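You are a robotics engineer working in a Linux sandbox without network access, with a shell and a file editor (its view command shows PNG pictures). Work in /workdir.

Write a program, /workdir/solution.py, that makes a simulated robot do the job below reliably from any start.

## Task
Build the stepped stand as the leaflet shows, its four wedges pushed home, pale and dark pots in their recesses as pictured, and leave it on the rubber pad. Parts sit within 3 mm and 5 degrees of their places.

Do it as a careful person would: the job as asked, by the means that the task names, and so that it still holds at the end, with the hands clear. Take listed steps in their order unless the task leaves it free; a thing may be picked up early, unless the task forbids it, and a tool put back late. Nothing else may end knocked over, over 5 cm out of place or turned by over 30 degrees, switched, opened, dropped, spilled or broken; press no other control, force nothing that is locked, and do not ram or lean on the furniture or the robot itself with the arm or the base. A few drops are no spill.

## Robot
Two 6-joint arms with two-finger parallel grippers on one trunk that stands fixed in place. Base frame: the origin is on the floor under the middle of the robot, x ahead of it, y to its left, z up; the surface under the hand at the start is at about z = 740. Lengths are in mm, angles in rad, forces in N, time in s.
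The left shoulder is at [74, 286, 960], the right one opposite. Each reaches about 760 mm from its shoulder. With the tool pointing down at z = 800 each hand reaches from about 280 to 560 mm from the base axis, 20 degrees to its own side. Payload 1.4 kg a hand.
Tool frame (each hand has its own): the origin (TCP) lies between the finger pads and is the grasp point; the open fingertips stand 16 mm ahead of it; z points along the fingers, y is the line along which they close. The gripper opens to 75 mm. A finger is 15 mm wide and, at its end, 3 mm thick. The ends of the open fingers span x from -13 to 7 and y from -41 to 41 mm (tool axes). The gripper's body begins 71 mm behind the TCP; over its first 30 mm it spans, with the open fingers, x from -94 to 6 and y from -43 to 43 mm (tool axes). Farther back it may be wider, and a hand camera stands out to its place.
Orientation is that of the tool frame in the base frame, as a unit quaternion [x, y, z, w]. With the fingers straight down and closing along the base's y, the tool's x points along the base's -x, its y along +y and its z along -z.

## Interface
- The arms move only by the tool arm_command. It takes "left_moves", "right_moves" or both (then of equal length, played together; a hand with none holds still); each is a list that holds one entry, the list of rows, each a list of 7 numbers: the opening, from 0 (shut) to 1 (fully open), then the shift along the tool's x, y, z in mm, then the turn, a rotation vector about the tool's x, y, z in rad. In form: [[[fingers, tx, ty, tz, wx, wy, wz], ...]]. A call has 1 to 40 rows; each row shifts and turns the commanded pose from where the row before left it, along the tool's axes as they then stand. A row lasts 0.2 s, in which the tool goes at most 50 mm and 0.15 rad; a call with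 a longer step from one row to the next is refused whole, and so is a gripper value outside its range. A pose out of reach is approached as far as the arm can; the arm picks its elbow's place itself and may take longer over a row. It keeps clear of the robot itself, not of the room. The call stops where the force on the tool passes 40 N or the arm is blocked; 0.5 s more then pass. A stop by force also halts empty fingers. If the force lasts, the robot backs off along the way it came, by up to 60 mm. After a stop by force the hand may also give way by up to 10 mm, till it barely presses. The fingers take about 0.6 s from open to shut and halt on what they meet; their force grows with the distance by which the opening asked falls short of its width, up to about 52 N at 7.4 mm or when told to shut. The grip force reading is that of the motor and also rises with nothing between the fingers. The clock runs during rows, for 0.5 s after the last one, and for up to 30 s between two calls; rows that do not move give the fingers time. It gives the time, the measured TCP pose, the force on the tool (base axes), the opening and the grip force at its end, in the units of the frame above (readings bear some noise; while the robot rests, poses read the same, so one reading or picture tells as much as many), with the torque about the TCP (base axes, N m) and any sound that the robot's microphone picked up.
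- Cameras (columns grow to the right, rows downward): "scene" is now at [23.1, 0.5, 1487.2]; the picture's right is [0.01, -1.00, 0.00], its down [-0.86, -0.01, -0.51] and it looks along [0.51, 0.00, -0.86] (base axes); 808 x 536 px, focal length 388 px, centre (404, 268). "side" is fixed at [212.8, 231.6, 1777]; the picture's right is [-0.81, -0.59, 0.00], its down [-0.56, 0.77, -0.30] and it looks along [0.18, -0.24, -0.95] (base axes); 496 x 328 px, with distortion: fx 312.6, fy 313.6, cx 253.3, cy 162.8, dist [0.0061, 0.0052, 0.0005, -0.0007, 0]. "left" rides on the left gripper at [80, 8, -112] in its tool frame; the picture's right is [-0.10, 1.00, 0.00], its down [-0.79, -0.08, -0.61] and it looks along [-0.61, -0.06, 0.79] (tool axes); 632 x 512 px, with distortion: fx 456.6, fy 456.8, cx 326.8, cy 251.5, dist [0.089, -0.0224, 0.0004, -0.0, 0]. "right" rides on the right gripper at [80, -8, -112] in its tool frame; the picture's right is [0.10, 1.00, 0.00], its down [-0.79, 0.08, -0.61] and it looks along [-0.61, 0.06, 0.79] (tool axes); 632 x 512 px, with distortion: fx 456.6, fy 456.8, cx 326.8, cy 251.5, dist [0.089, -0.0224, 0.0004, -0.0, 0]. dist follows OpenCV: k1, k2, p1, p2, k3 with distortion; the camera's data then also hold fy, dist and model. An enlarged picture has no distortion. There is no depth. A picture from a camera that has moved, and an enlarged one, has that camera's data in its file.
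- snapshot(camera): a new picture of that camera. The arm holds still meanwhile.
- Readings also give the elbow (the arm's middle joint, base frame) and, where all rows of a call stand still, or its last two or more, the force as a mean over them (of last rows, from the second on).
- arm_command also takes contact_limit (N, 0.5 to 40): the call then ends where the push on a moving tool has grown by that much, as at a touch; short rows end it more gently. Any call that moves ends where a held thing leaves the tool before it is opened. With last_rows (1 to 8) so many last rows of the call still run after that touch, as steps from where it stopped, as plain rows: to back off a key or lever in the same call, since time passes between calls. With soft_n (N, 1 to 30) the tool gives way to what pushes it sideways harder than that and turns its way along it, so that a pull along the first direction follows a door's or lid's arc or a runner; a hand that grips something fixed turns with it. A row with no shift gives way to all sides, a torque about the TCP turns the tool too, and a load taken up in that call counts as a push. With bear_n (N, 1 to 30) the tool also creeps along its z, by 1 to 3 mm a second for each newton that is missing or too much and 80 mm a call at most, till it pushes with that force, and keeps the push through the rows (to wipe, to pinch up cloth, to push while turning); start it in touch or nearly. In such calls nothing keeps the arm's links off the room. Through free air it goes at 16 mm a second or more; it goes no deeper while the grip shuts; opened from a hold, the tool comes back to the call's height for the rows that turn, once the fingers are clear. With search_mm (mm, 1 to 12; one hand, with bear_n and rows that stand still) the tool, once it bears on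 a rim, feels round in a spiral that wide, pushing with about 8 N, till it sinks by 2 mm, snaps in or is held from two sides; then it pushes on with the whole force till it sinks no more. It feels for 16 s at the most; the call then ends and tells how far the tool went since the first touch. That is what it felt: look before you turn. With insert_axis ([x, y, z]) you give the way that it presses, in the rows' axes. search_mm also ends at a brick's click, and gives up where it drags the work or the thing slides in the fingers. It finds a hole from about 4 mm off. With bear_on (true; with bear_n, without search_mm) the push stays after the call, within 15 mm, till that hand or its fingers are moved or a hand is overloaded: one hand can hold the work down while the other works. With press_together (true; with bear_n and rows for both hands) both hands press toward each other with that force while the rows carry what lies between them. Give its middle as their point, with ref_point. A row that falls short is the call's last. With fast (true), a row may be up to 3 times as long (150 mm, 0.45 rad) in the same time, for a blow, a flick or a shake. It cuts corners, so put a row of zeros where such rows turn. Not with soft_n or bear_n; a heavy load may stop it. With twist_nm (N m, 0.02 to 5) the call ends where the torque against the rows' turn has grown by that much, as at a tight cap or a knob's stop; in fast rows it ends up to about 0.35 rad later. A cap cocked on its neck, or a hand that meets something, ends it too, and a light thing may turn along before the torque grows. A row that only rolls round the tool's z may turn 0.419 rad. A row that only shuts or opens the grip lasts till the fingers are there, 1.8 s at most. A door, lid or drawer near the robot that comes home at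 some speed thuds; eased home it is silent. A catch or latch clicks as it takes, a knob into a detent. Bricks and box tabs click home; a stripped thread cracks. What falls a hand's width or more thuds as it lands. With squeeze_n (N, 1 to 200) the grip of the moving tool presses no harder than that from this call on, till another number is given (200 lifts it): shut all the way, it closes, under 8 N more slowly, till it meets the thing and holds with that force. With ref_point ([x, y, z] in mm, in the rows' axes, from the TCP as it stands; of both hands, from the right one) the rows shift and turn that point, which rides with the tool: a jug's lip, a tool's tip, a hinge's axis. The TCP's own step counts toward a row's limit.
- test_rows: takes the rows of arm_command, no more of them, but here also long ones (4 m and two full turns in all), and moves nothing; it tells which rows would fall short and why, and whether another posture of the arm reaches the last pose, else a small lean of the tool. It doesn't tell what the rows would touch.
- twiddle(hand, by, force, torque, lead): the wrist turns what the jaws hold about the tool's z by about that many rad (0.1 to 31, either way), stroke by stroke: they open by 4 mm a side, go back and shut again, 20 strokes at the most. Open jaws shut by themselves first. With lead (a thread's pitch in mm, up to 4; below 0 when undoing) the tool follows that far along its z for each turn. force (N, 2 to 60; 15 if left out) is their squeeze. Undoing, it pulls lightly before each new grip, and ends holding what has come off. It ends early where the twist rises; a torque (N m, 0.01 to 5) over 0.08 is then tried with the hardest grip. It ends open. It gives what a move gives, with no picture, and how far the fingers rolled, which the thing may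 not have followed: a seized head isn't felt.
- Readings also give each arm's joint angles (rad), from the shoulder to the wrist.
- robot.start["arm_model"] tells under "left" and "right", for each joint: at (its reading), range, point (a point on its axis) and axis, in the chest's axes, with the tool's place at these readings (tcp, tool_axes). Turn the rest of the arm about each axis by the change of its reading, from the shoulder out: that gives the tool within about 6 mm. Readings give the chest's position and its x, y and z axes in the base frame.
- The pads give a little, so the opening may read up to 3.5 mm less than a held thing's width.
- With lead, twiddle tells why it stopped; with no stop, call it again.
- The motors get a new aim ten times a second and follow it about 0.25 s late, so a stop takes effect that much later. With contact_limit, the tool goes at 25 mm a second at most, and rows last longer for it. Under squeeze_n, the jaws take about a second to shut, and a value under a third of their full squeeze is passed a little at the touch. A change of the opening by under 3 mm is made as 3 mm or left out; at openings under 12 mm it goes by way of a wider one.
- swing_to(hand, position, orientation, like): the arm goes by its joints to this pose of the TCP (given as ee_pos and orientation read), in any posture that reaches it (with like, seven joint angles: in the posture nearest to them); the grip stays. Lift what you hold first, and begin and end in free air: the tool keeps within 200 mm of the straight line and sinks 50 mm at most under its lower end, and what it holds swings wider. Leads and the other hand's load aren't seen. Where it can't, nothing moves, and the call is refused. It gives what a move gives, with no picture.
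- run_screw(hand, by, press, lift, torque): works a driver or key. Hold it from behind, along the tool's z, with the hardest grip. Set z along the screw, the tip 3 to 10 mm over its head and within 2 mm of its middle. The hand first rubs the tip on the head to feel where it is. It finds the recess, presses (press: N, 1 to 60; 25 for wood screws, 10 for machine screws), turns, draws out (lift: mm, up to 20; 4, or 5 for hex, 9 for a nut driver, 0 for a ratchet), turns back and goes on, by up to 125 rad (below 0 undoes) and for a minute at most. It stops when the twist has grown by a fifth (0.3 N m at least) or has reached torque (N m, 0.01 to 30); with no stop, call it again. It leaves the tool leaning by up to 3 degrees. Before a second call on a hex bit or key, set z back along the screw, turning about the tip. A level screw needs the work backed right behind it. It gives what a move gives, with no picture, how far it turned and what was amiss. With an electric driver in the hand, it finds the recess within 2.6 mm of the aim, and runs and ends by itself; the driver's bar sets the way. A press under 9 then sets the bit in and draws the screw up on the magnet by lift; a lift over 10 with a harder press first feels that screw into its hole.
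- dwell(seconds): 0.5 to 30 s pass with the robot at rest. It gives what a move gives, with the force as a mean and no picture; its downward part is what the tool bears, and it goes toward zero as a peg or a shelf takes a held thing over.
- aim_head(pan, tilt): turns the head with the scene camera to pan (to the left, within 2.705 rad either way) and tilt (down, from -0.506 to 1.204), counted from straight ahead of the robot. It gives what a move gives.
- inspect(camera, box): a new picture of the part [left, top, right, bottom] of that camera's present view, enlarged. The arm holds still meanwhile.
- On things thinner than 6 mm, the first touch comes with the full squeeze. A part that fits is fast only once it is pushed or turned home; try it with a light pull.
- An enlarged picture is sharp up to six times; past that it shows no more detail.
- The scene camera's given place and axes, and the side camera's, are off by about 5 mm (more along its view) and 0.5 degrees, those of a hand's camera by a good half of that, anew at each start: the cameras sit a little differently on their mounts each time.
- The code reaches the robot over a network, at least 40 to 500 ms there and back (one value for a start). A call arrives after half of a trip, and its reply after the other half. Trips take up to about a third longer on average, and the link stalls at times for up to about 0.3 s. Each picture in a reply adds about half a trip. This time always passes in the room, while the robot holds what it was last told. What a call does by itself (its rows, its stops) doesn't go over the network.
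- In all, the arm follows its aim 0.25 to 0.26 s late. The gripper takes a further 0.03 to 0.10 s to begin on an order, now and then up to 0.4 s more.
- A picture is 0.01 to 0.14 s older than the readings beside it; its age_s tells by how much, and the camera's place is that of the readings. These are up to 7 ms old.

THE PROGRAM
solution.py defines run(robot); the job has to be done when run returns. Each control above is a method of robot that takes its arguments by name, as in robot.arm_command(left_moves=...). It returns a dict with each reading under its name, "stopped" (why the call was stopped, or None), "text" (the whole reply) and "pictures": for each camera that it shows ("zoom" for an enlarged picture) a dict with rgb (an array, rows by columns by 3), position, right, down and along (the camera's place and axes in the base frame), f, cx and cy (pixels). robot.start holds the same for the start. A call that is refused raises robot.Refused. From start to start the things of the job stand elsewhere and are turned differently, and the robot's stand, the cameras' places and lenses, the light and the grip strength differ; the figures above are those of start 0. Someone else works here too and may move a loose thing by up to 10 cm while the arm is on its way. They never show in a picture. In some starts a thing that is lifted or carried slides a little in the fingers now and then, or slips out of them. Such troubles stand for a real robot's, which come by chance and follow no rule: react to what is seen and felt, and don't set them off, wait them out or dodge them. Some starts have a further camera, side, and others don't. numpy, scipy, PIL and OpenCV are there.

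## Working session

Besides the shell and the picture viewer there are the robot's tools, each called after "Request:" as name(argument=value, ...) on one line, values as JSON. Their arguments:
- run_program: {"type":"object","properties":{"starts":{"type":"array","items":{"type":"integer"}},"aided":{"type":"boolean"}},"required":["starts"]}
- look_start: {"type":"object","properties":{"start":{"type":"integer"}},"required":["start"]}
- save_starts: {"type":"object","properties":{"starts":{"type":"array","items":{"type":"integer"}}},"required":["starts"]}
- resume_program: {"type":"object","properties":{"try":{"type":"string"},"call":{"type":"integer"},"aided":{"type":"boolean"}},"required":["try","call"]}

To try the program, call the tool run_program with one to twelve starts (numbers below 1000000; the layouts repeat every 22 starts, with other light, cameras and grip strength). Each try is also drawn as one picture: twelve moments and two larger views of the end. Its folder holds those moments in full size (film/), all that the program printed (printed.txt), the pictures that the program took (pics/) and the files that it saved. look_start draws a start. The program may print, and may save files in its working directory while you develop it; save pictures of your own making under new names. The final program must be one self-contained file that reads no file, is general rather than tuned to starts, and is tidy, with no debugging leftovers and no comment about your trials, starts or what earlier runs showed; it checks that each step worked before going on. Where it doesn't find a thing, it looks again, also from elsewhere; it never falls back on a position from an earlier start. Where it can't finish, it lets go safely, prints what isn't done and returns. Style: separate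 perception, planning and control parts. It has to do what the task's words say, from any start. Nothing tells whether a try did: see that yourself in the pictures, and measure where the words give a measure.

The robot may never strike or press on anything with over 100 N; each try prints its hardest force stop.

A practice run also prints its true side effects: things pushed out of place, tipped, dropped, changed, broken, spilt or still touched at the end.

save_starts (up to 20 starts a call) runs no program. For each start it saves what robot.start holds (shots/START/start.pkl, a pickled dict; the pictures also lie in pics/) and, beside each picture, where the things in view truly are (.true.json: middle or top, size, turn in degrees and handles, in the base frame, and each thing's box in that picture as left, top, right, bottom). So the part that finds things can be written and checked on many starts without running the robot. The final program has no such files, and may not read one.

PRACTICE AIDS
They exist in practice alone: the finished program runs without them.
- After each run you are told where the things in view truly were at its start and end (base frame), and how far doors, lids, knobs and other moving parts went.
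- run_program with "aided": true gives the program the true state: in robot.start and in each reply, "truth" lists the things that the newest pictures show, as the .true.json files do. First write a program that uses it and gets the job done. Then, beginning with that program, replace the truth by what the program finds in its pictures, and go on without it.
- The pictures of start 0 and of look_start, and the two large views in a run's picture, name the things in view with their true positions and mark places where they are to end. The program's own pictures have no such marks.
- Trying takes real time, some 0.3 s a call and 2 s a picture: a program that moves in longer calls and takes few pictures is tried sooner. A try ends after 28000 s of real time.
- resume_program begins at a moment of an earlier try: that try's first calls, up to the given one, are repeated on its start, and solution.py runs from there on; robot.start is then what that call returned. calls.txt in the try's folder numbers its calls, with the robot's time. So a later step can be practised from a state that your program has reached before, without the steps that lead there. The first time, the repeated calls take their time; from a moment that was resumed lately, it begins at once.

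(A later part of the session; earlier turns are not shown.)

```bash
cd /workdir && cat src/j_job.py
```

```text
# ---------------------------------------------------------------- the job

def board_grasps():
    return [Grasp((x, 0, 88), X, 12, lean, merit=-0.15 * abs(lean - 30) - 0.2 * abs(x - 28), spare=18)
            for x in (18, 28, 38) for lean in range(15, 60, 5)]


def stretcher_grasps():
    return [Grasp((0, y, -4.5), -Y, 32, lean, tip, merit=-0.15 * abs(lean - 30) - 0.1 * abs(y) - 1.5 * abs(tip))
            for y in (0, 15, 30) for lean in range(15, 50, 5) for tip in (0, 3, 6, 9)]


def wedge_grasps():
    """The hand leans to the wedge's -x side, with its camera on that side or on the other."""
    return [Grasp((0, 0, 30), X, 7, lean, merit=-0.1 * abs(lean - 30), spare=12) for lean in range(8, 58, 2)] \
        + [Grasp((0, 0, 30), -X, 7, lean, merit=-8 - 0.3 * abs(lean + 12), spare=12) for lean in range(-24, -2, 4)]


def shelf_grasps():
    return [Grasp((0, y, 1.5), -Y, 58, lean, tip, merit=-0.15 * abs(lean - 25) - 0.1 * abs(y - 35) - 1.5 * abs(tip))
            for y in (10, 35) for lean in range(15, 50, 5) for tip in (0, 3, 6)]


def sign_grasps(side):
    return [Grasp((0, side * y, 27), -side * Y, 6, lean, side * tip, spare=16,
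                  merit=-0.15 * abs(lean - 30) - 0.05 * abs(y - 20) - 1.5 * abs(tip))
            for y in (0, 20, 40, 60) for lean in range(15, 65, 5) for tip in (0, 3, 6, 9)]


def pot_grasps():
    return [Grasp((0, 0, 34), X, 46, lean, merit=-0.15 * abs(lean - 25) - 0.4 * (18 - spare), spare=spare)
            for lean in range(5, 55, 5) for spare in (18, 12)]


class Job:
    def __init__(self, robot):
        self.rig, self.world = Rig(robot), World()
        self.eyes = Eyes(self.rig, self.world)
        self.hands = Hands(self.rig, self.world, self.eyes)
        self.left, self.right = self.rig.arms

    def survey(self):
        eyes, world = self.eyes, self.world
        for arm, y in ((self.left, 400), (self.right, -360)):
            arm.glide([hand_pose((*arm.tool.T[:2, 3], 1025), X, 10), hand_pose((300, y, 1015), X, 15)])
        eyes.face((380, -50))
        pads = eyes.search([eyes.wide], (150, -350), (650, 250), "pad", PAD, pose(Z * PAD_Z), range(-20, 21), least=0.4)
        if not pads:
            raise Trouble("the pad is not to be seen")
        world.set_pad(pads[0].T)
        for arm in self.rig.arms:
            pictures = []
            arm.glide([hand_pose((400, 330 if arm.sign > 0 else world.pad.T[1, 3] - 300, 1050), X, 62)])
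            for opening in (75, 41, 14):
                arm.set_fingers(opening)
                pictures.append((self.rig.picture(arm.side), arm.opening))
            eyes.calibrate_hand(arm, pictures)
            arm.glide([self.hands.rest_pose(arm)])
        centre = world.pad.T[:2, 3]
        eyes.face(centre)
        low, high = centre + (-170, -450), centre + (340, 450)
        views = [eyes.wide] + eyes.tiles(low, high)
        eyes.calibrate_head(views)
        near, half = range(-12, 13, 2), range(-90, 90, 2)
        for name, shape, z, turns, count in (("board", BOARD, 745, near, 2), ("shelf", SHELF, TABLE_Z, half, 3),
                                             ("stretcher", STRETCHER, TABLE_Z + 6, half, 2), ("sign", SIGN, 745, near, 1),
                                             ("pot", POT, TABLE_Z, range(-45, 45, 5), 6)):
            world.parts += eyes.search(views, low, high, name, shape, pose(Z * z), turns, count)
        eyes.calibrate_head(views)
        world.fixtures += eyes.search(views, centre + (150, -300), centre + (400, 300), "leaflet", LEAFLET,
                                      pose(Z * TABLE_Z), range(-20, 21), least=0.3)
        first, second = sorted(world.of(BOARD), key=lambda b: -b.T[1, 3])
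        self.boards = first, second
        rack = Body("rack", RACK, shifted(between(first.T, second.T, 0.5), -5 * Z), doubt=ON_TABLE)
        holder = Body("sign holder", SIGN_HOLDER, shifted(world.of(SIGN)[0].T, -5 * Z), doubt=ON_TABLE)
        world.fixtures += [rack, holder]
        eyes.fit(views, [rack, holder], [rack, holder]).keep()
        self.stand = Body("stand", None, world.pad.T @ pose((-10, -14, 0)))

    def warm_up(self):
        """Lets each hand see the table from a few sides, which tells its arm's errors."""
        pad = self.world.pad
        for arm, looks in ((self.left, (((-20, 220, 130), X, 10), ((20, 200, 110), -Y, 25))),
                           (self.right, (((0, -130, 250), X, 15), ((0, -80, 200), X, 30)))):
            for point, front, lean in looks:
                self.hands.travel(arm, hand_pose(pad.at(point), front, lean))
                self.eyes.look(arm)
            if arm is self.left:
                self.hands.park(arm)

    def stand_board(self, arm, board, T):
        hands = self.hands
        hands.take(arm, board, hands.choose(arm, board, board_grasps(), [T]), spread((2, 1, 0.1), (2, 0.1, 0.5)))
        hands.lift(arm, 30)
        hands.travel(arm, hands.tool_for(arm, shifted(T, Z * 14)))
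        hands.measure(arm, scene=board.at(BOARD.corners))
        hands.bring(arm, shifted(T, Z * 3))
        arm.load = None
        arm.glide([hands.tool_for(arm, shifted(T, -Z * 3))], 0.1)

    def first_board(self):
        self.stand_board(self.right, self.boards[0], self.stand.T @ pose(-Y * BOARD_Y))

    def stretcher(self, part, x):
        hands, arm, board = self.hands, self.left, self.boards[0]
        tip = -Y * TENON_END

        def place(depth, up=0.0, tilt=3.0):
            """The stretcher with its end so deep in the mortise, its far end drooping."""
            floor = np.array([x, 6, MORTISE_Z - 7])
            return board.T @ pose(floor + Z * up, rot(X * -math.radians(tilt))) @ pose((0, TENON_END - depth, 6))

        grasp = hands.choose(arm, part, stretcher_grasps(), [place(-20), place(44)])
        hands.take(arm, part, grasp)
        hands.lift(arm, 25)
        hands.travel(arm, hands.tool_for(arm, place(-20, 4)))
        for _ in range(3):
            for depth, amount in ((-5, 1.0), (-3, 0.2)):
                board.doubt = board.doubt + spread(0.7, 0.3)
                hands.measure(arm, [board], corners_of([board, part]), amount)
                hands.bring(arm, place(depth, 1.2), tip, 1.3)
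            if hands.feel_in(arm, place(0, 1.2), -board.T[:3, 1], Z, tip, 4.0):
                break
        else:
            raise Trouble("a stretcher does not go into its mortise")
        arm.glide([hands.tool_for(arm, place(47, 0.3))], 0.15)
        self.note("home", apply(inv(board.T), part.at(tip)), arm.force)
        arm.glide([hands.tool_for(arm, place(47, 0, 5.8))], 0.15)
        board.doubt = board.doubt + spread(0.7, 0.3)
        hands.measure(arm, [board], np.vstack([board.at(BOARD.corners), part.at(STRETCHER.corners)]))
        self.note("lowered", apply(inv(board.T), part.at(tip)), arm.force)
        hands.let_go(arm)

    def stretchers(self):
        for part, x in zip(sorted(self.world.of(STRETCHER), key=lambda b: b.T[0, 3]), MORTISE_X[::-1]):
            self.stretcher(part, x)

    def second_board(self):
        hands, left, right = self.hands, self.left, self.right
        first, second = self.boards
        stretchers = sorted(self.world.of(STRETCHER), key=lambda b: b.T[0, 3])
        upright = spread((1, 1, 0.2), (1.5, 0.1, 0.5))
        hands.let_go(right)
        hands.park(left)
        self.stand_board(right, second, self.stand.T @ pose(Y * (TENON_END + 15)))
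        hands.let_go(right)
        hands.take(right, first, hands.choose(right, first, board_grasps()), upright)
        hands.take(left, second, hands.choose(left, second, board_grasps(), [self.stand.T @ pose(Y * BOARD_Y)]), upright)
        for part in stretchers:
            part.doubt = spread(1, (1, 0.5, 1))
        self.eyes.check(stretchers)
        start = first.T
        for tilt in (4, 8):
            T = turned(start, start[:3, 0] * math.radians(tilt), apply(start, -6 * Y))
            right.glide([hands.tool_for(right, shifted(T, -4 * Z))], 0.15)
            for part in stretchers:
                part.doubt = spread((1, 2, 3), (2, 0.5, 0.7))
            hands.measure(right, stretchers, corners_of(stretchers))
            self.note("tilt", np.degrees(rotvec(first.T)), first.T[:3, 3], *[p.at(Y * TENON_END) for p in stretchers],
                      *[np.degrees(rotvec(inv(first.T) @ p.T)) for p in stretchers])

        def place(depth, up=0.0):
            a, b = (p.at(Y * TENON_END) for p in stretchers)
            along = unit(b - a)
            out = unit(np.cross(Z, along))
            R = np.array([along, out, np.cross(along, out)]).T
            return pose((a + b) / 2 + Z * up, R) @ pose((-np.mean(MORTISE_X), 6 - depth, -MORTISE_Z))

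        middle = (np.mean(MORTISE_X), 0, MORTISE_Z)
        left.bear()
        for _ in range(3):
            for depth, amount in ((-6, 1.0), (-3, 0.3)):
                for part in stretchers:
                    part.doubt = part.doubt + spread(amount, 0.3 * amount)
                hands.measure(left, stretchers, corners_of(stretchers + [second]), amount)
                hands.bring(left, place(depth), middle, 1.3)
            if hands.feel_in(left, place(0), -place(0)[:3, 1], Z, middle, 4.0):
                break
        else:
            raise Trouble("the second board does not go onto the tenons")
        left.glide([hands.tool_for(left, place(24))], 0.15)
        right.glide([hands.tool_for(right, shifted(start, -4 * Z))], 0.15)
        for beyond in (3, 7, 10):
            left.glide([hands.tool_for(left, start @ pose((0, 2 * BOARD_Y - beyond, 1.5)))], 0.15)
            self.note("home", P6(inv(first.T) @ second.T), left.force)
        middle = between(first.T, second.T, 0.5)
        hands.let_go(left)
        hands.let_go(right)
        hands.park(left)
        hands.park(right)
        self.frame = [first, second, *stretchers]
        self.stand.T = pose((*middle[:2, 3], PAD_Z), rot(Z * yaw_of(middle)))
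        places = [-Y * BOARD_Y, Y * BOARD_Y] + [(x, 0, MORTISE_Z - 1) for x in MORTISE_X]
        for part, place in zip(self.frame, places):
            part.parent, part.local = self.stand, pose(place)
        self.watch(2.0)
        self.watch(0.5)

    def slacken(self, amount=0.3):
        """Allows for the stand having been nudged, and for the play of its joints."""
        plays = [spread((1, 1, 0.01), (0.01, 0.01, 0.5))] + [spread((0.3, 1, 0.1), (0.5, 0.02, 0.5))] * 2 \
            + [spread((0.4, 1, 0.1), (0.02, 1, 0.3))] * 2
        for body, play in zip([self.stand, *self.frame], plays):
            body.doubt, body.surprise = amount ** 2 * play, 9 * play
        return [self.stand, *self.frame]

    def watch(self, amount=1.0):
        free = self.slacken(amount)
        fit = self.eyes.fit([self.eyes.scene_view(corners_of(self.frame))], self.frame, free)
        fit.keep()
        for part in free:
            self.note(part.name, P6(part.local), fit.support(part))

    def wedges(self):
        eyes, world = self.eyes, self.world
        centre = world.pad.T[:2, 3]
        low, high = centre + (-170, -450), centre + (340, -120)
        views = eyes.tiles(low, high)
        world.parts += eyes.search(views, low, high, "pot", POT, pose(Z * TABLE_Z), range(-45, 45, 5), 6 - len(world.of(POT)))
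        holder, = eyes.search(views, low, high, "wedge holder", WEDGE_HOLDER, pose(Z * TABLE_Z), range(-12, 13, 2))
        world.fixtures.append(holder)
        wedges = [Body("wedge", WEDGE, holder.T @ pose((0, y, 5)), doubt=spread((1, 0.5, 0.05), 1)) for y in (51, 17, -17, -51)]
        world.parts += wedges
        eyes.check(wedges)
        for part, (side, index) in zip(wedges, ((-1, 0), (1, 0), (-1, 1), (1, 1))):
            self.wedge(part, side, index)

    def wedge_joint(self, side, index):
        """A wedge starts close to the board and goes on along the slot's outer end, clear of the mortise's floor."""
        stretcher = self.frame[2 + index]

        def path(depth):
            tilt = np.interp(depth, (10, 16), (4.7, WEDGE_TAPER))
            out = SLOT_END - 6 - max(depth, 0) * math.tan(math.radians(tilt + WEDGE_TAPER)) - np.interp(depth, (3, 8), (2.2, 0))
            R = rot(X * -side * math.radians(tilt)) @ np.array([-side * Y, side * X, Z]).T
            return stretcher.T @ pose((0, side * out, 6 - depth), R)

        return Joint(path, WEDGE_HOME, stretcher.T[:3, 0], 0.7, light=9, firm=22, aside=1.5 * side * stretcher.T[:3, 1])

    def wedge(self, part, side, index):
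        hands, joint = self.hands, self.wedge_joint(side, index)
        arm = self.left if side > 0 else self.right
        later, ignore = [joint.path(-10), joint.path(WEDGE_HOME)], self.world.of(WEDGE_HOLDER) + [self.frame[2 + index]]
        grasp = hands.choose(arm, part, wedge_grasps(), later, ignore)
        if grasp is None:
            self.pass_on(part, arm, later, ignore)
            grasp = hands.choose(arm, part, wedge_grasps(), later, ignore)
        hands.take(arm, part, grasp, spread((1, 1, 0.1), 1.5))
        hands.lift(arm, 25)
        hands.travel(arm, hands.tool_for(arm, joint.path(-14)))
        hands.insert(arm, joint, lambda: hands.measure(arm, self.slacken(), apply(joint.path(0), 2 * WEDGE.corners)))
        self.note("seated", P6(inv(self.frame[2 + index].T) @ part.T), TRUE("wedge"))
        hands.let_go(arm, self.stand, Z * 25 + Y * side * 10)
        if arm is self.left:
            hands.park(arm)

    def pass_on(self, part, taker, later, ignore):
        """Stands a wedge on a stretcher, where a hand can take it the way its slot needs."""
        hands, giver, start = self.hands, self.right, part.T
        spots = [self.frame[2 + index].T @ pose((0, y, 6), rot(Z * math.radians(turn)))
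                 for index, y, turn in ((1, 0, 0), (0, 0, 90), (0, 40, -30), (0, 0, 0))]
        hands.park(giver)
        for spot in spots:
            part.T = spot
            second = hands.choose(taker, part, wedge_grasps(), later, ignore)
            part.T = start
            first = second and hands.choose(giver, part, wedge_grasps(), [shifted(spot, 2 * Z)], ignore)
            if first:
                break
        else:
            raise Trouble("a wedge can't be brought to its slot")
        hands.take(giver, part, first, spread((1, 1, 0.1), 1.5))
        hands.lift(giver, 25)
        hands.set_down(giver, spot)
        if taker is not giver:
            hands.park(giver)

    def shelves(self):
        for level, part in enumerate(sorted(self.world.of(SHELF), key=lambda b: b.T[0, 3])):
            self.shelf(part, level)

    def shelf(self, part, level):
        hands, arm = self.hands, self.left

        def path(depth):
            ends = [board.at((STEP_X[level], 0, STEP_Z[level] + 10 - depth)) for board in self.boards]
            across = unit(ends[1] - ends[0])
            ahead = unit(np.cross(across, Z))
            return pose(np.mean(ends, 0), np.array([ahead, across, np.cross(ahead, across)]).T)

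        def measure():
            hands.measure(arm, self.slacken()[:3], corners_of([part]))

        joint = Joint(path, 10, self.stand.T[:3, 1], 0.8)
        hover = path(-10) @ pose(-6 * X)
        hands.take(arm, part, hands.choose(arm, part, shelf_grasps(), [hover, path(10)]))
        hands.lift(arm, 25)
        hands.travel(arm, hands.tool_for(arm, hover))
        hands.insert(arm, joint, measure)
        hands.let_go(arm, self.stand)
        part.T = path(10)
        part.doubt = spread(1, 0.7)
        self.note("shelf", self.eyes.look(arm, [part], scene=corners_of([part])), P6(inv(path(10)) @ part.T), TRUE("shelf"))

    def sign(self):
        hands, part = self.hands, self.world.of(SIGN)[0]

        def path(depth):
            ends = [board.at((POST_X, 0, SLOT_Z - depth)) for board in self.boards]
            across = unit(ends[1] - ends[0])
            ahead = unit(np.cross(across, Z))
            return pose(np.mean(ends, 0), np.array([ahead, across, np.cross(ahead, across)]).T)

        def measure():
            hands.measure(arm, self.slacken()[:3], corners_of([part]))

        for arm in self.rig.arms:
            hands.park(arm)
        for arm in self.rig.arms:
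            grasp = hands.choose(arm, part, sign_grasps(arm.sign), [path(-34), path(NOTCH_DEPTH)])
            if grasp:
                break
        hands.take(arm, part, grasp, spread((1, 3, 0.1), (0.1, 2, 0.5)))
        hands.lift(arm, 25)
        hands.travel(arm, hands.tool_for(arm, path(-34)))
        hands.insert(arm, Joint(lambda depth: path(depth - 22), 16, self.stand.T[:3, 0], 1.5, light=0, firm=0), measure)
        hands.insert(arm, Joint(path, NOTCH_DEPTH, self.stand.T[:3, 1], 1.0), measure)
        hands.let_go(arm, self.stand)
        part.T = path(10)
        part.doubt = spread(1, 0.7)
        self.note("sign", self.eyes.look(arm, [part], scene=corners_of([part])), P6(inv(path(10)) @ part.T), TRUE("sign"))
        hands.park(arm)

    def pots(self):
        pots = self.world.of(POT)
        for part in pots:
            part.doubt = ON_TABLE
        view = self.eyes.scene_view(corners_of(pots))
        pots.sort(key=lambda part: self.eyes.shade(view, part))
        self.note("shades", *[self.eyes.shade(view, part) for part in pots])
        dark, pale = pots[:3], pots[3:]
        shelves = sorted(self.world.of(SHELF), key=lambda b: b.T[2, 3])
        for level, side in itertools.product(range(3), (1, -1)):
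            self.pot((pale if PALE_SIDE[level] == side else dark).pop(), shelves[level], side)

    def pot(self, part, shelf, side):
        hands, arm = self.hands, self.right

        def path(depth):
            return shelf.T @ pose((0, side * RECESS_Y, 10 - depth))

        hands.take(arm, part, hands.choose(arm, part, pot_grasps(), [path(-10), path(4)]))
        hands.lift(arm, 25)
        hands.travel(arm, hands.tool_for(arm, path(-12) @ pose(-4 * X)))
        hands.insert(arm, Joint(path, 4, self.stand.T[:3, 1], 1.6, light=1, firm=1), lambda: hands.measure(arm, self.slacken()[:1]))
        self.note("lowered", P6(inv(path(4)) @ part.T), arm.force)
        hands.let_go(arm, self.stand)
        part.T = path(4)
        part.doubt = spread(1.5, 2)
        self.note("pot", self.eyes.look(arm, [part]), P6(inv(path(4)) @ part.T))

    def note(self, *values):
        pass

    def run(self):
        self.survey()
        self.warm_up()
        self.first_board()
        self.stretchers()
        self.second_board()
        self.wedges()
        self.shelves()
        self.sign()
        self.pots()
        self.hands.park(self.right)


def run(robot):
    Job(robot).run()
```

```bash
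cd /workdir && cat src/i_hands.py src/h_arm.py
```

```text
# ---------------------------------------------------------------- control: taking, carrying and letting go

PINCH = np.array([-1.0, 0.0, 11.0])
HOVER = 45.0


class Grasp:
    """A pose of the tool in a part's frame: the fingertips pinch over a point and reach down to its level."""

    def __init__(self, point, front, width, lean, tip=0.0, merit=0.0, spare=14.0):
        T = hand_pose((0, 0, 0), front, lean, tip)
        self.width, self.opening, self.merit = width, min(width + spare, Arm.STROKE), merit
        self.axis, self.point = np.cross(Z, unit(front)), np.asarray(point, float)
        lowest = min(apply(T @ local, shape.solids[0])[:, 2].min() for shape, local in finger_poses(self.opening))
        self.T = shifted(T, self.point - (*apply(T, PINCH)[:2], lowest))


class Joint:
    """How a part goes into its place."""

    def __init__(self, path, home, across, play, point=(0, 0, 0), way=-Z, light=3.0, firm=3.0, aside=0.0):
        self.path, self.home, self.way = path, home, way    # its pose at each depth, its last depth, its direction
        self.point, self.across, self.play = point, across, play    # what enters, and where and how tight that is
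        self.light, self.firm, self.aside = light, firm, aside    # forces to enter, to go home, to keep on course

    def depth(self, part):
        return (part.at(self.point) - apply(self.path(0), self.point)) @ self.way

    def miss(self, part):
        return part.at(self.point) - apply(self.path(self.depth(part)), self.point)


class Hands:
    """Moves of the arms that are planned round the room and checked by the cameras."""

    def __init__(self, rig, world, eyes):
        self.rig, self.world, self.eyes = rig, world, eyes

    def planner(self, arm, ignore=(), opening=None):
        return Planner(arm, self.world, [a for a in self.rig.arms if a is not arm], ignore, opening)

    def travel(self, arm, T, ignore=()):
        route = self.planner(arm, ignore).route(T)
        arm.lead = 0.5 * arm.lead
        arm.glide(route, 0.8 if arm.held else 1.0)

    def rest_pose(self, arm):
        if arm.sign > 0:
            return hand_pose((300, 400, 1000), X, 15)
        return hand_pose((290, self.world.pad.T[1, 3] - 350, 1015), X, 15)

    def park(self, arm):
        if np.linalg.norm(gap(arm.tool.T, self.rest_pose(arm))[0]) > 30:
            self.travel(arm, self.rest_pose(arm))

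    def choose(self, arm, part, grasps, later=(), ignore=()):
        """The best grasp that can be taken where the part is and kept at its later poses, or None. A part that looks
        the same from several sides is renamed to suit."""
        now, then = self.planner(arm, ignore), self.planner(arm, [part, *ignore])
        best, top, start = None, -np.inf, part.T
        for grasp, symmetry in itertools.product(sorted(grasps, key=lambda g: -g.merit), part.shape.symmetries):
            now.opening = then.opening = grasp.opening
            tests = [(then, T @ grasp.T) for T in later]
            tests += [(now, shifted(start @ symmetry @ grasp.T, Z * up)) for up in (3, HOVER)]
            slack = min(arm.slack(T) for _, T in tests)
            score = grasp.merit + 60 * min(slack, 0.25)
            if slack < 0.06 or score + 15 <= top:
                continue
            room = 5.0
            for planner, T in tests:
                room = planner.clearance(T, room) if room > 0.5 else room
            if room > 0.5 and score + 3 * room > top:
                best, top, part.T = grasp, score + 3 * room, start @ symmetry
        return best

    def take(self, arm, part, grasp, doubt=ON_TABLE):
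        """Closes the fingers on a part, after finding it again from close by."""
        arm.order = grasp.opening
        self.travel(arm, shifted(part.T @ grasp.T, Z * HOVER))
        part.doubt, part.surprise = doubt, 6 * doubt
        if not self.eyes.look(arm, [part]):
            raise Missing(part)
        arm.move(shifted(part.T @ grasp.T, Z * 16), 1.5)
        part.doubt = part.doubt + 0.1 * doubt
        if not self.eyes.look(arm, [part]):
            raise Missing(part)
        arm.move(shifted(part.T @ grasp.T, Z * 2.5), 1.5)
        arm.move(part.T @ grasp.T, 0.9, PINCH)
        arm.set_fingers(0)
        if not grasp.width - 4.5 < arm.opening < grasp.width + 3:
            arm.set_fingers(grasp.opening)
            arm.glide([shifted(arm.tool.T, Z * HOVER)], 0.5)
            raise Missing(part)
        arm.held, arm.grip_width, arm.grasp = part, arm.opening, grasp
        part.attach(arm.tool)
        across = part.local[:3, :3] @ grasp.axis
        part.local = turned(part.local, np.cross(across, Y * np.sign(across[1])), PINCH)
        part.local = shifted(part.local, -Y * apply(part.local, grasp.point)[1])
        lever = np.block([[np.eye(3), skew(apply(inv(part.local), PINCH))], [np.zeros((3, 3)), np.eye(3)]])
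        lever = lever @ block_diag(*[part.local[:3, :3].T] * 2)
        part.surprise = lever @ spread((4, 0.5, 4), (1.2, 6, 1.2)) @ lever.T
        part.doubt = spread(0.4, 0.6) + 0.02 * part.surprise

    def lift(self, arm, height):
        arm.bear()
        arm.glide([shifted(arm.tool.T, Z * height)], 0.4)
        self.measure(arm)

    def measure(self, arm, others=(), scene=None):
        """Finds the held part in the hand, and other bodies with it."""
        if not self.eyes.look(arm, [arm.held, *others], need=[], scene=scene):
            raise Trouble("the %s can't be made out in the hand" % arm.held.name)

    def tool_for(self, arm, T):
        """The pose of the tool that gives the held part this pose."""
        return T @ inv(arm.held.local)

    def bring(self, arm, T, point=(0, 0, 0), within=0.8):
        """Takes the held part straight to a pose, most exactly at a point of it."""
        arm.move(self.tool_for(arm, T), within, apply(arm.held.local, point))

    def line_up(self, arm, joint, measure, offset):
        """Brings the held part to just before its opening, always the same way, so that the joints' friction repeats."""
        for again in range(6):
            poses = [self.tool_for(arm, shifted(joint.path(depth), offset)) for depth in (-5, -5, -5, -3.8, -2.6, -1.6, -1.3, -1.3)]
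            arm.play(poses)
            arm.correct(poses[-1])
            measure()
            miss, allowed = joint.miss(arm.held) - offset, 1 + 0.15 * again
            self.note("line", miss, joint.depth(arm.held))
            if abs(miss @ joint.across) < 0.55 * joint.play * allowed and np.linalg.norm(miss) < 1.1 * allowed:
                return

    def drive(self, arm, joint, offset):
        """Slides the held part into its joint, pressing the harder the less it advances."""
        force, point = 0.0, apply(arm.held.local, joint.point)
        for _ in range(30):
            before = joint.depth(arm.held)
            arm.effort = force * joint.way + (force > 0) * joint.aside, point
            steps = (1, 2, 3, 4, 4) if force else (1.2, 2.4, 3.6, 4.8, 6, 6)
            arm.play([self.tool_for(arm, shifted(joint.path(min(before + step, joint.home + 1)), offset)) for step in steps])
            depth = joint.depth(arm.held)
            self.note("drive", force, depth, joint.miss(arm.held), arm.force)
            if depth < before + 2:
                most = joint.firm if depth > 0.3 * joint.home else joint.light
                if force >= most:
                    break
                force = min(most, force + max(3, force / 2))
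        arm.effort = None
        arm.play([self.tool_for(arm, joint.path(joint.depth(arm.held) - 0.2 * force))] * 4)

    def insert(self, arm, joint, measure):
        """Lines the held part up by sight and pushes it home; where it lands on the rim, tries again a little aside."""
        measure()
        self.bring(arm, joint.path(-5), joint.point, 2.0)
        for side in (0, 0, 1, -1, 0, 2, -2):
            offset = 1.2 * side * joint.play * joint.across
            self.line_up(arm, joint, measure, offset)
            self.drive(arm, joint, offset)
            measure()
            self.note("driven", joint.depth(arm.held), TRUE(arm.held.name))
            if joint.depth(arm.held) > 0.5 * joint.home:
                return
            self.bring(arm, joint.path(-6), joint.point, 2.5)
        raise Trouble("the %s does not go into its place" % arm.held.name)

    def set_down(self, arm, T):
        """Stands the held part on a level surface."""
        part = arm.held
        self.travel(arm, self.tool_for(arm, shifted(T, Z * 14)))
        self.measure(arm)
        self.bring(arm, shifted(T, Z * 2))
        arm.load = None
        arm.glide([self.tool_for(arm, shifted(T, -Z * 2))], 0.1)
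        self.let_go(arm)
        part.T = pose((*part.T[:2, 3], T[2, 3]), rot(Z * yaw_of(part.T)))
        part.doubt = ON_TABLE
        if not self.eyes.look(arm, [part]):
            raise Missing(part)

    def note(self, *values):
        pass

    def let_go(self, arm, parent=None, way=Z * HOVER):
        part = arm.held
        arm.relax()
        part.attach(parent)
        arm.held, part.surprise = None, spread(2, 2)
        arm.set_fingers(arm.grasp.opening)
        arm.glide([shifted(arm.tool.T, way)], 0.5)


class Missing(Trouble):
    """A part is not where it was last seen."""

    def __init__(self, part):
        super().__init__("the %s is not where it was" % part.name)
        self.part = part


# ---------------------------------------------------------------- control

class Slipped(Trouble):
    """What a hand held has left it."""


class Rig:
    """The link to the robot; every reply brings both arms up to date."""

    def __init__(self, robot):
        self.robot = robot
        self.arms = self.left, self.right = Arm(self, "left"), Arm(self, "right")

    def call(self, name, **arguments):
        reply = getattr(self.robot, name)(**arguments)
        for arm in self.arms:
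            arm.take_in(reply)
        return reply

    def picture(self, camera, box=None):
        reply = self.robot.snapshot(camera=camera) if box is None else self.robot.inspect(camera=camera, box=box)
        return next(iter(reply["pictures"].values()))


class Arm:
    """One arm. Poses given to it and told by it are true poses in the room, not readings."""

    STROKE = 75.0
    STIFFNESS = np.array([80.0, 80, 80, 10, 10, 10]) * 1000
    effort = load = None

    def __init__(self, rig, side):
        start = rig.robot.start
        self.rig, self.side, self.sign = rig, side, 1 if side == "left" else -1
        self.kin = Kinematics(start["arm_model"][side], np.array(start["chest position"]))
        self.calibration = Calibration(self.kin, self.kin.inverse(hand_pose((400, 150 * self.sign, 820), X)))
        self.tool = Body("hand", palm_shape(self.sign), np.eye(4))
        self.fingers = [Body("finger", shape, np.eye(4), self.tool) for shape in FINGERS]
        self.link_solids = link_solids(self.kin)
        self.links = [Body("link", shape, T) for shape, T in self.link_solids]
        self.held = None
        self.take_in(start)
        self.camera = Body("camera", None, inv(self.read) @ camera_pose(start["pictures"][side]), self.tool,
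                           spread((3, 3, 5), 0.35))
        self.aim, self.order = self.read, min(self.opening, self.STROKE)
        self.lead, self.sense, self.friction = np.zeros(6), np.zeros(6), np.array([2.5, 3.5, 2, 2.5, 3, 3.5]) / 1000

    def take_in(self, reply):
        self.q = np.array(reply[self.side + "_joint angles"])[[0, 1, 3, 4, 5, 6]]
        told = pose(reply[self.side + "_ee_pos"], Rotation.from_quat(reply[self.side + "_orientation"]).as_matrix())
        self.read = between(told, self.kin.forward(self.q), 0.5)
        self.opening = reply[self.side + "_opening"]
        self.force = np.array(reply[self.side + "_ft_force"])
        self.calibration.follow(self.q, self.read)
        self.refresh()

    def refresh(self):
        self.tool.T = self.calibration.true_pose()
        for finger, (_, T) in zip(self.fingers, finger_poses(self.opening)):
            finger.local = T
        for link, frame, (_, T) in zip(self.links, self.kin.frames(self.q)[1:], self.link_solids):
            link.T = frame @ T

    def bodies(self):
        return [self.tool] + self.fingers + self.links

    def posture(self, T):
        return self.calibration.posture_for(T)

    def slack(self, T):
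        return self.kin.slack(self.posture(T))

    def solids(self, T, opening):
        """The shapes of the hand and the links, their poses and their berths, if the tool were at this pose."""
        frames = self.kin.frames(self.posture(T))[1:]
        return [(shape, T @ local, 0) for shape, local in finger_poses(opening)] + [(self.tool.shape, T, 4)] \
            + [(shape, frame @ local, 8) for frame, (shape, local) in zip(frames, self.link_solids)]

    def _send(self, aims, **options):
        """Plays rows through the given aims."""
        rows = []
        for aim in aims:
            d, w = gap(self.aim, aim)
            n = 1 + int(max(np.linalg.norm(d) / 48, np.linalg.norm(w) / 0.145))
            for i in range(n):
                step = inv(between(self.aim, aim, i / n)) @ between(self.aim, aim, (i + 1) / n)
                rows.append([self.order / self.STROKE, *map(float, step[:3, 3]), *map(float, rotvec(step))])
            self.aim = aim
        for i in range(0, len(rows), 40):
            reply = self.rig.call("arm_command", **{self.side + "_moves": [rows[i:i + 40]]}, **options)
            if reply["stopped"]:
                self.aim, self.lead = self.read, np.zeros(6)
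                break
        if self.held and self.opening < self.grip_width - 3:
            raise Slipped("the %s slipped" % self.held.name)
        return reply["stopped"]

    def play(self, poses, **options):
        """Sends the tool through poses, one to a row; tells why it was stopped, if it was."""
        postures = [self.posture(T) for T in poses]
        if any(q is None for q in postures):
            raise Trouble("a place is out of reach")
        aims = []
        for before, q in zip([self.q] + postures, postures):
            self.sense = np.clip(self.sense + (q - before) / 0.003, -1, 1)
            aims.append(self.kin.forward(q + self.lead + self.friction * self.sense + self._strain(q)))
        return self._send(aims, **options)

    def _strain(self, q):
        """How far the soft joints must be asked beyond a posture to bear the load and to exert the effort there, each
        a force and the point of the tool at which it acts."""
        wrench = np.zeros(6)
        for force, point in filter(None, (self.load, self.effort)):
            wrench += np.r_[force, np.cross(self.kin.forward(q)[:3, :3] @ point, force)]
        return self.kin.jacobian(q).T @ wrench / self.STIFFNESS

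    def bear(self):
        """Takes the held part's weight."""
        weight, centre = self.held.shape.heft
        self.load = weight * Z, apply(self.held.local, centre)

    def glide(self, waypoints, pace=1.0):
        """Goes along straight lines through the waypoints, gently at their ends."""
        poses, A = [], self.tool.T
        for B in waypoints:
            d, w = gap(A, B)
            n = math.ceil(max(np.linalg.norm(d) / 26, np.linalg.norm(w) / 0.085) / pace + 0.6)
            poses += [between(A, B, 0.5 - 0.5 * math.cos(math.pi * i / n)) for i in range(1, n + 1)]
            A = B
        stopped = self.play(poses + [A] * 2)
        if stopped:
            raise Trouble("the %s arm was stopped: %s" % (self.side, stopped))

    def correct(self, T):
        """Learns from how the tool has missed the pose that it was sent to."""
        weights = np.array([1, 1, 1, 120, 120, 120])
        miss = np.linalg.lstsq(self.kin.jacobian(self.q) * weights[:, None], np.concatenate(gap(self.tool.T, T)) * weights,
                               rcond=0.02)[0]
        self.lead = np.clip(self.lead + 0.6 * miss, -0.05, 0.05)

    def settle(self, T, within=0.8, point=(0, 0, 0), tries=3):
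        """Works off what friction and load leave between the tool, at a point of it, and a pose."""
        for _ in range(tries):
            if np.linalg.norm(apply(T, point) - self.tool.at(point)) < within \
                    and np.linalg.norm(gap(self.tool.T, T)[1]) < 0.012 * within:
                return
            self.correct(T)
            self.play([T] * 3)

    def move(self, T, within=0.8, point=(0, 0, 0), pace=0.5):
        self.glide([T], pace)
        self.settle(T, within, point)

    def set_fingers(self, width):
        self.order = float(np.clip(width, 0, self.STROKE))
        self._send([self.aim])

    def relax(self):
        """Lets the tool stop pressing on anything."""
        self.sense, self.lead, self.effort, self.load = np.zeros(6), 0.5 * self.lead, None, None
        self.play([self.tool.T] * 2)
```

```bash
cd /workdir && cat src/c_shapes.py src/f_eyes.py
```

```text
# ---------------------------------------------------------------- the kit and the robot as solids

FACES = np.array([(0, 3, 2, 1), (4, 5, 6, 7), (0, 1, 5, 4), (1, 2, 6, 5), (2, 3, 7, 6), (3, 0, 4, 7)])
RIDGES = [(i, (i + 1) % 4) for i in range(4)] + [(4 + i, 4 + (i + 1) % 4) for i in range(4)] \
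    + [(i, i + 4) for i in range(4)]
RED_WOOD, WOOD, GREY, DARK, GREEN = 2, 1, 0, -0.01, -1


def prism(quad, axis, low, high):
    """A four-cornered outline drawn out along an axis."""
    return np.array([np.insert(np.asarray(c, float), axis, level) for level in (low, high) for c in quad])


def block(x, y, z):
    return prism([(x[0], y[0]), (x[1], y[0]), (x[1], y[1]), (x[0], y[1])], 2, *z)


def loft(*levels):
    """Solids between rectangles (x range, y range, z) stacked along z."""
    rings = [block(x, y, (z, z))[:4] for x, y, z in levels]
    return [np.vstack(pair) for pair in zip(rings, rings[1:])]


def mirrored(solids, axis):
    flip = np.where(np.arange(3) == axis, -1.0, 1.0)
    return list(solids) + [s * flip for s in solids]


def planes_of(solids):
    quads = solids[:, FACES]
    normals = np.cross(quads[:, :, 2] - quads[:, :, 0], quads[:, :, 3] - quads[:, :, 1])
    normals /= np.linalg.norm(normals, axis=-1, keepdims=True)
    middles = quads.mean(2)
    normals *= np.sign(((middles - solids.mean(1)[:, None]) * normals).sum(-1))[..., None]
    return normals, (normals * middles).sum(-1)


class Shape:
    """A union of convex six-sided solids."""

    def __init__(self, solids, tint=WOOD, spacing=4.0, hull=None, folds=1):
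        self.solids = np.array(solids, float)
        self.symmetries = [pose(R=rot(Z * 2 * math.pi * k / folds)) for k in range(folds)]
        self.normals, self.offsets = planes_of(self.solids)
        self.tint, self.spacing = tint, spacing
        corners = self.solids.reshape(-1, 3)
        self.low, self.high = corners.min(0), corners.max(0)
        self.middle = (self.low + self.high) / 2
        self.corners = block(*zip(self.low, self.high))
        self.hull = hull or self

    def heft(self):
        """The weight in N, if it is of light wood, and where that acts."""
        volumes = np.array([ConvexHull(solid).volume for solid in self.solids])
        return 5e-6 * volumes.sum(), volumes @ self.solids.mean(1) / volumes.sum()

    def distance(self, points):
        """A lower bound of the distance from the shape; below 0 inside."""
        heights = points @ self.normals.reshape(-1, 3).T - self.offsets.ravel()
        return heights.reshape(len(points), -1, 6).max(2).min(1)

    def pierce(self, origin, rays):
        """How far along each ray it first meets the shape, and the normal there."""
        slope = (rays @ self.normals.reshape(-1, 3).T).reshape(len(rays), -1, 6)
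        slope = np.where(np.abs(slope) < 1e-9, 1e-9, slope)
        t = (self.offsets - self.normals @ origin) / slope
        entries = np.where(slope < 0, t, -np.inf)
        entry, leave = entries.max(2), np.where(slope > 0, t, np.inf).min(2)
        entry = np.where((entry <= leave) & (entry > 0), entry, np.inf)
        rows, solid = np.arange(len(rays)), entry.argmin(1)
        return entry[rows, solid], self.normals[solid, entries[rows, solid].argmax(1)]

    def _ridge_points(self, spacing, ends):
        points, tangents = [], []
        for solid in self.solids:
            for i, j in RIDGES:
                run = solid[j] - solid[i]
                n = max(1, round(np.linalg.norm(run) / spacing))
                s = np.linspace(0, 1, n + 1) if ends else (np.arange(n) + 0.5) / n
                points.append(solid[i] + s[:, None] * run)
                tangents.append(np.tile(unit(run), (len(s), 1)))
        return np.vstack(points), np.vstack(tangents)

    def edges(self):
        """Points on the creases of the surface, with the creases' directions."""
        points, tangents = self._ridge_points(self.spacing, ends=False)
        u = np.cross(tangents, (0.37, 0.59, 0.72))
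        u /= np.linalg.norm(u, axis=1, keepdims=True)
        v = np.cross(tangents, u)
        inside = np.mean([self.distance(points + 0.1 * (math.cos(a) * u + math.sin(a) * v)) < 1e-6
                          for a in np.linspace(0, 2 * math.pi, 24, endpoint=False)], axis=0)
        crease = np.flatnonzero((np.abs(inside - 0.5) > 0.1) & (inside < 0.9))
        _, first = np.unique(np.round(points[crease], 1), axis=0, return_index=True)
        return points[crease[first]], tangents[crease[first]]

    def outline(self):
        """Points along all ridges, for clearance tests."""
        points, _ = self._ridge_points(9.0, ends=True)
        _, first = np.unique(np.round(points / 3), axis=0, return_index=True)
        return points[first]


TABLE_Z, PAD_Z = 740.0, 744.0
BOARD_Y = 86.0
STEP_X, STEP_Z = (-74.5, -12.5, 49.5), (58.0, 90.0, 122.0)
MORTISE_X, MORTISE_Z = (-64.5, 59.5), 28.0
POST_X, SLOT_Z = 93.0, 183.0
TENON_END = 124.0
RECESS_Y, RECESS_Z = 40.0, 6.0
NOTCH_DEPTH = 10.0
PALE_SIDE = (1, -1, 1)
WEDGE_TAPER, WEDGE_HOME, SLOT_END = 5.7, 18.5, 107.7


def board_shape():
    def slab(x, z):
        return block(x, (-6, 6), z)

    a, b = MORTISE_X
    low, high = MORTISE_Z - 7, MORTISE_Z + 7.3
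    solids = [slab((-105.5, 105.5), (0, low)), slab((-105.5, 105.5), (high, STEP_Z[0]))]
    solids += [slab(x, (low, high)) for x in ((-105.5, a - 10.8), (a + 10.8, b - 10.8), (b + 10.8, 105.5))]
    solids += [slab((STEP_X[i] - 31, 105.5), STEP_Z[i - 1:i + 1]) for i in (1, 2)]
    for x, z in zip(STEP_X, STEP_Z):
        solids += loft(*(((x - half, x + half), (-6, 6), z + up) for half, up in ((10, 0), (10, 8), (8, 10))))
    solids += [slab((80.5, 105.5), (STEP_Z[2], SLOT_Z))]
    prong = loft(*(((half, 12.5), (-6, 6), z) for half, z in ((3.8, SLOT_Z), (3.8, 202), (5.2, 205))))
    solids += [s + (POST_X, 0, 0) for s in mirrored(prong, 0)]
    return Shape(solids)


def stretcher_shape():
    z = (-6, 6)
    end = [block((-10, 10), (80, 91), z), block((-10, 10), (SLOT_END, 121), z),
           prism([(-10, 121), (10, 121), (7, TENON_END), (-7, TENON_END)], 2, *z)]
    end += mirrored([block((4.2, 10), (91, SLOT_END), z)], 0)
    return Shape([block((-16, 16), (-80, 80), z)] + mirrored(end, 1), spacing=3.0, folds=2)


def shelf_shape():
    x, z = (-29, 29), (0, 10)
    half = [block(x, (60, BOARD_Y - 6.8), z), block(x, (BOARD_Y + 6.8, 108), z), block((-20, 20), (20, 60), (0, RECESS_Z))]
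    half += mirrored([block((20, 29), (20, 60), z), block((10.8, 29), (BOARD_Y - 6.8, BOARD_Y + 6.8), z)], 0)
    return Shape([block(x, (-20, 20), z)] + mirrored(half, 1), folds=2)


def sign_shape():
    x, z = (-3, 3), (0, NOTCH_DEPTH)
    return Shape([block(x, (-108, 108), (NOTCH_DEPTH, 45.3)), block(x, (7 - BOARD_Y, BOARD_Y - 7), z)]
                 + mirrored([block(x, (BOARD_Y + 7, 108), z)], 1), GREEN)


def pot_shape():
    def half(z):
        return 18 + 6 * z / 55

    def panel(low, high):
        """A piece of one wall between two levels (y range, z)."""
        return loft(*(((half(z) - 4, half(z)), y, z) for y, z in (low, high)))

    rim = 50.0
    wall = panel(((-half(0), half(0)), 0), ((-half(rim), half(rim)), rim))
    wall += mirrored(panel(((half(rim) - 10, half(rim)), rim), ((half(55) - 4, half(55)), 55)), 1)
    solids = [s @ rot(Z * k * math.pi / 2).T for k in range(4) for s in wall]
    solids.append(block((-17, 17), (-17, 17), (0, 4)))
    return Shape(solids, spacing=3.0, hull=Shape(loft(*(((-half(z), half(z)),) * 2 + (z,) for z in (0, 55)))), folds=4)


BOARD, STRETCHER, SHELF, SIGN, POT = board_shape(), stretcher_shape(), shelf_shape(), sign_shape(), pot_shape()
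WEDGE = Shape(loft(((-6, 6), (-3.5, 3.5), 0), ((-10, 10), (-3.5, 3.5), 40)), RED_WOOD, 1.5, folds=2)
PAD = Shape([block((-125, 125), (-135, 135), (-4, 0))], GREY, spacing=5.0)
TABLE = Shape([block((-170, 520), (-450, 1200), (-40, -4))], GREEN)
RACK = Shape([block((-80, 80.5), y, (0, z)) for y, z in (((-44, 44), 5), ((-44, -32.8), 20), ((-19.2, 19.2), 20), ((32.8, 44), 20))])
WEDGE_HOLDER = Shape([block((-18, 18), (-66, 66), (0, 18))])
SIGN_HOLDER = Shape([block((-16, 16), (-50, 50), (0, 5))] + mirrored([block((3.8, 16), (-50, 50), (0, 16.7))], 0))
LEAFLET = Shape([prism([(0, 0), (3, 0), (146, 268), (143, 268)], 1, -210, 210)], GREY, spacing=8.0)


def finger_shape(side):
    levels = ((-7.2, 2.4, 16), (-9.9, 3.2, 13), (-18.2, 4.8, 4), (-24.5, 6.3, -6), (-31.3, 10, -18), (-47.3, 19.4, -40),
              (-97, 30, -59), (-97, 30, -70))
    shape = Shape(np.array(loft(*(((back, 5), (0.48, outer), z) for back, outer, z in levels))) * (1, side, 1), DARK, 1.0)
    points, tangents = shape.edges
    shape.edges = points[points[:, 2] > -30], tangents[points[:, 2] > -30]
    return shape


def palm_shape(side):
    """The gripper's body with its motor and the camera on its stalk."""
    lens = block((-12, 12), (-12, 12), (-32, 2)) @ rot(Y * -0.655).T + (80, 8 * side, -112)
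    return Shape([block((-97, 6), (-45, 45), (-92, -60)), block((-75, -13), (-31, 31), (-200, -92)),
                  block((-13, 80), (-14, 14), (-134, -118)), lens], GREY)


def link_solids(kinematics):
    """The upper arm, the forearm and the wrist link, each with its pose in the model's posture."""
    joints = [*kinematics.points[1:4], apply(kinematics.home, kinematics.wrist_in_tool)]
    widths = (((-36, 36), (-36, 36)), ((-95, 36), (-40, 36)), ((-72, 36), (-72, 32)))
    solids = []
    for a, b, (near, far) in zip(joints, joints[1:], widths):
        side, along = kinematics.axes[1], unit(b - a)
        shape = Shape(loft((near, (-42, 42), -36), (far, (-40, 40), np.linalg.norm(b - a) + 33)), GREY)
        solids.append((shape, pose(a, np.array([np.cross(side, along), side, along]).T)))
    return solids


FINGERS = finger_shape(1), finger_shape(-1)


# ---------------------------------------------------------------- perception: the room as the cameras show it

class Trouble(Exception):
    """A step did not work out."""


ON_TABLE = spread((2.5, 2.5, 0.02), (0.02, 0.02, 2.0))
FIXED = spread(0.05, 0.01)


def camera_pose(picture):
    u, _, vt = np.linalg.svd(np.array([picture["right"], picture["down"], picture["along"]], float).T)
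    return pose(picture["position"], u @ vt)


def corners_of(bodies):
    return np.vstack([b.at(b.shape.corners) for b in bodies])


class World:
    """The bodies that have been seen, and the fences round what is only to be kept clear of."""

    def __init__(self):
        self.fixtures, self.parts, self.fences = [], [], []
        self.pad = None

    def things(self):
        return self.fixtures + self.parts

    def of(self, shape):
        return [b for b in self.things() if b.shape is shape]

    def set_pad(self, T):
        self.pad = Body("pad", PAD, T, doubt=FIXED)
        self.fixtures = [self.pad, Body("table", TABLE, np.eye(4), self.pad)]
        self.fences = [Body("fence", Shape([solid]), np.eye(4), self.pad) for solid in (
            block((-400, 520), (-480, -443), (-40, 700)), block((510, 550), (-450, 700), (-40, 700)),
            block((-170, 520), (395, 560), (-40, 40)), block((-170, 520), (550, 700), (-40, 220)))]
        self.fences.append(Body("trunk", Shape([block((-80, 150), (-405, 405), (600, 893))]), np.eye(4)))


class Eyes:
    """Takes pictures, finds the parts in them and keeps their poses up to date."""

    def __init__(self, rig, world):
        self.rig, self.world = rig, world
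        self.head = self.wide = None

    def face(self, point):
        """Turns the head to a place on the table."""
        self.rig.call("aim_head", pan=math.atan2(point[1], point[0]), tilt=1.04)
        picture = self.rig.picture("scene")
        self.head = Body("head", None, camera_pose(picture), doubt=spread((5, 5, 8), 0.5))
        self.wide = View(picture, self.head)

    def scene_view(self, points):
        """The scene camera's picture, enlarged round some points."""
        pixels = self.wide.project(points)[0]
        low, high = pixels.min(0) - 4, pixels.max(0) + 4
        half = max(((high - low) / self.wide.size).max(), 1 / 6) * self.wide.size / 2
        half = np.minimum(half, self.wide.size / 2)
        middle = np.clip((low + high) / 2, half, self.wide.size - half)
        return View(self.rig.picture("scene", [int(v) for v in (*(middle - half), *(middle + half))]), self.head)

    def hand_view(self, arm):
        return View(self.rig.picture(arm.side), arm.camera)

    def tiles(self, low, high):
        """Enlarged views that cover a rectangle of the table."""
        xs, ys = (np.linspace(a, b, 1 + math.ceil((b - a) / size)) for a, b, size in zip(low, high, (280, 400)))
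        return [self.scene_view(block(x, y, (TABLE_Z, TABLE_Z + 60))) for x in zip(xs, xs[1:]) for y in zip(ys, ys[1:])]

    def fit(self, views, seen, free):
        room = self.world.things() + [b for b in seen if b not in self.world.things() and b.shape.tint != DARK]
        fingers = [f for arm in self.rig.arms for f in arm.fingers]
        screens = [b for arm in self.rig.arms for b in arm.links + [arm.tool]]
        return Fit(views, seen, free, room + fingers, screens).solve()

    def wary_fit(self, views, seen, free):
        """A fit that takes the bodies to be undisturbed, unless one that doesn't explains the pictures clearly better."""
        doubts, fits = [b.doubt for b in free], []
        for share in (0.005, 1.0):
            for body, doubt in zip(free, doubts):
                body.doubt = doubt + share * body.surprise
            fits.append(self.fit(views, seen, free))
            fits[-1].undo()
        for body, doubt in zip(free, doubts):
            body.doubt = doubt
        calm, wide = (np.array([strength * (count >= 10) for count, strength in map(fit.support, [None, *free])]) for fit in fits)
        best = fits[int((wide - calm).max() > 0.12 and (wide - calm).sum() > 0.1)]
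        best.redo()
        return best

    @staticmethod
    def confirms(fit, body, least=0.5):
        count, strength = fit.support(body)
        return count >= (12 if body.shape is WEDGE else 25) and strength >= least

    def search(self, views, low, high, name, shape, rest, turns, count=1, doubt=ON_TABLE, least=0.5):
        """Up to so many new bodies of one shape in a rectangle of the table."""
        found = []
        apart = max(15, 0.6 * np.ptp(apply(rest, shape.corners), axis=0)[:2].min())
        for score, T in Overhead(views, low, high).candidates(shape, rest, np.radians(turns), count + 4, apart):
            body = Body(name, shape, T, doubt=doubt)
            if len(found) == count or score < 0.25:
                break
            if any(overlap(body, other) > 5 for other in self.world.parts + found):
                continue
            fit = self.fit(views, [body], [body])
            if self.confirms(fit, body, least):
                fit.keep()
                found.append(body)
        return found

    def calibrate_head(self, views):
        """Sets the scene camera's pose by the pad and the parts that lie or stand about it."""
        parts = self.world.parts
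        for _ in range(2):
            self.head.doubt = spread((5, 5, 8), 0.5)
            for part in parts:
                part.doubt = ON_TABLE
            self.fit(views, [self.world.pad] + parts, [self.head] + parts).keep()

    def calibrate_hand(self, arm, pictures):
        """Sets a hand camera's pose by its own fingers, seen at several openings."""
        camera = Body("camera", None, arm.camera.local, doubt=arm.camera.doubt)
        for picture, opening in pictures:
            fingers = [Body("finger", shape, T) for shape, T in finger_poses(opening)]
            fit = Fit([View(picture, camera)], fingers, [camera], fingers).solve()
            if fit.support()[1] < 0.5:
                fit.undo()
            else:
                fit.keep()
                camera.doubt = 2 * camera.doubt
        arm.camera.local = camera.local

    def look(self, arm, free=(), need=None, scene=None):
        """Measures the hand and some bodies against all that the hand's camera sees, and the scene camera round the
        given points. Tells whether the bodies needed were there; if not, nothing is changed."""
        views = [self.hand_view(arm)] + ([] if scene is None else [self.scene_view(scene)])
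        near = [b for b in self.world.things() if b.shape is not TABLE and b.shape is not LEAFLET
                and np.linalg.norm(b.at(b.shape.middle) - arm.tool.T[:3, 3]) < 330]
        arm.tool.doubt = arm.calibration.tool_doubt()
        fit = self.wary_fit(views, near, [arm.tool, *free])
        count, strength = fit.support(view=views[0])
        good = count >= 60 and strength >= 0.5 and all(self.confirms(fit, b) for b in (free if need is None else need))
        if good:
            fit.keep()
            seen = arm.tool.T
            arm.calibration.learn(seen, arm.tool.doubt)
        else:
            fit.undo()
        arm.refresh()
        return good

    def check(self, bodies, need=None):
        """Measures some bodies with the scene camera alone; tells whether they were there."""
        fit = self.wary_fit([self.scene_view(corners_of(bodies))], bodies, bodies)
        good = all(self.confirms(fit, b) for b in (bodies if need is None else need))
        if good:
            fit.keep()
        else:
            fit.undo()
        return good

    def shade(self, view, body):
        """How light a body looks in a view."""
        inside = np.random.default_rng(0).uniform(0.8 * body.shape.low, 0.8 * body.shape.high, (300, 3))
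        points, room = body.at(inside), self.world.things() + [b for arm in self.rig.arms for b in arm.bodies()]
        points = points[first_hits(view.camera.T[:3, 3], points, room)[1] == room.index(body)]
        return float(np.median(view.sample(view.tones, view.project(points)[0][None]).mean(-1)))
```

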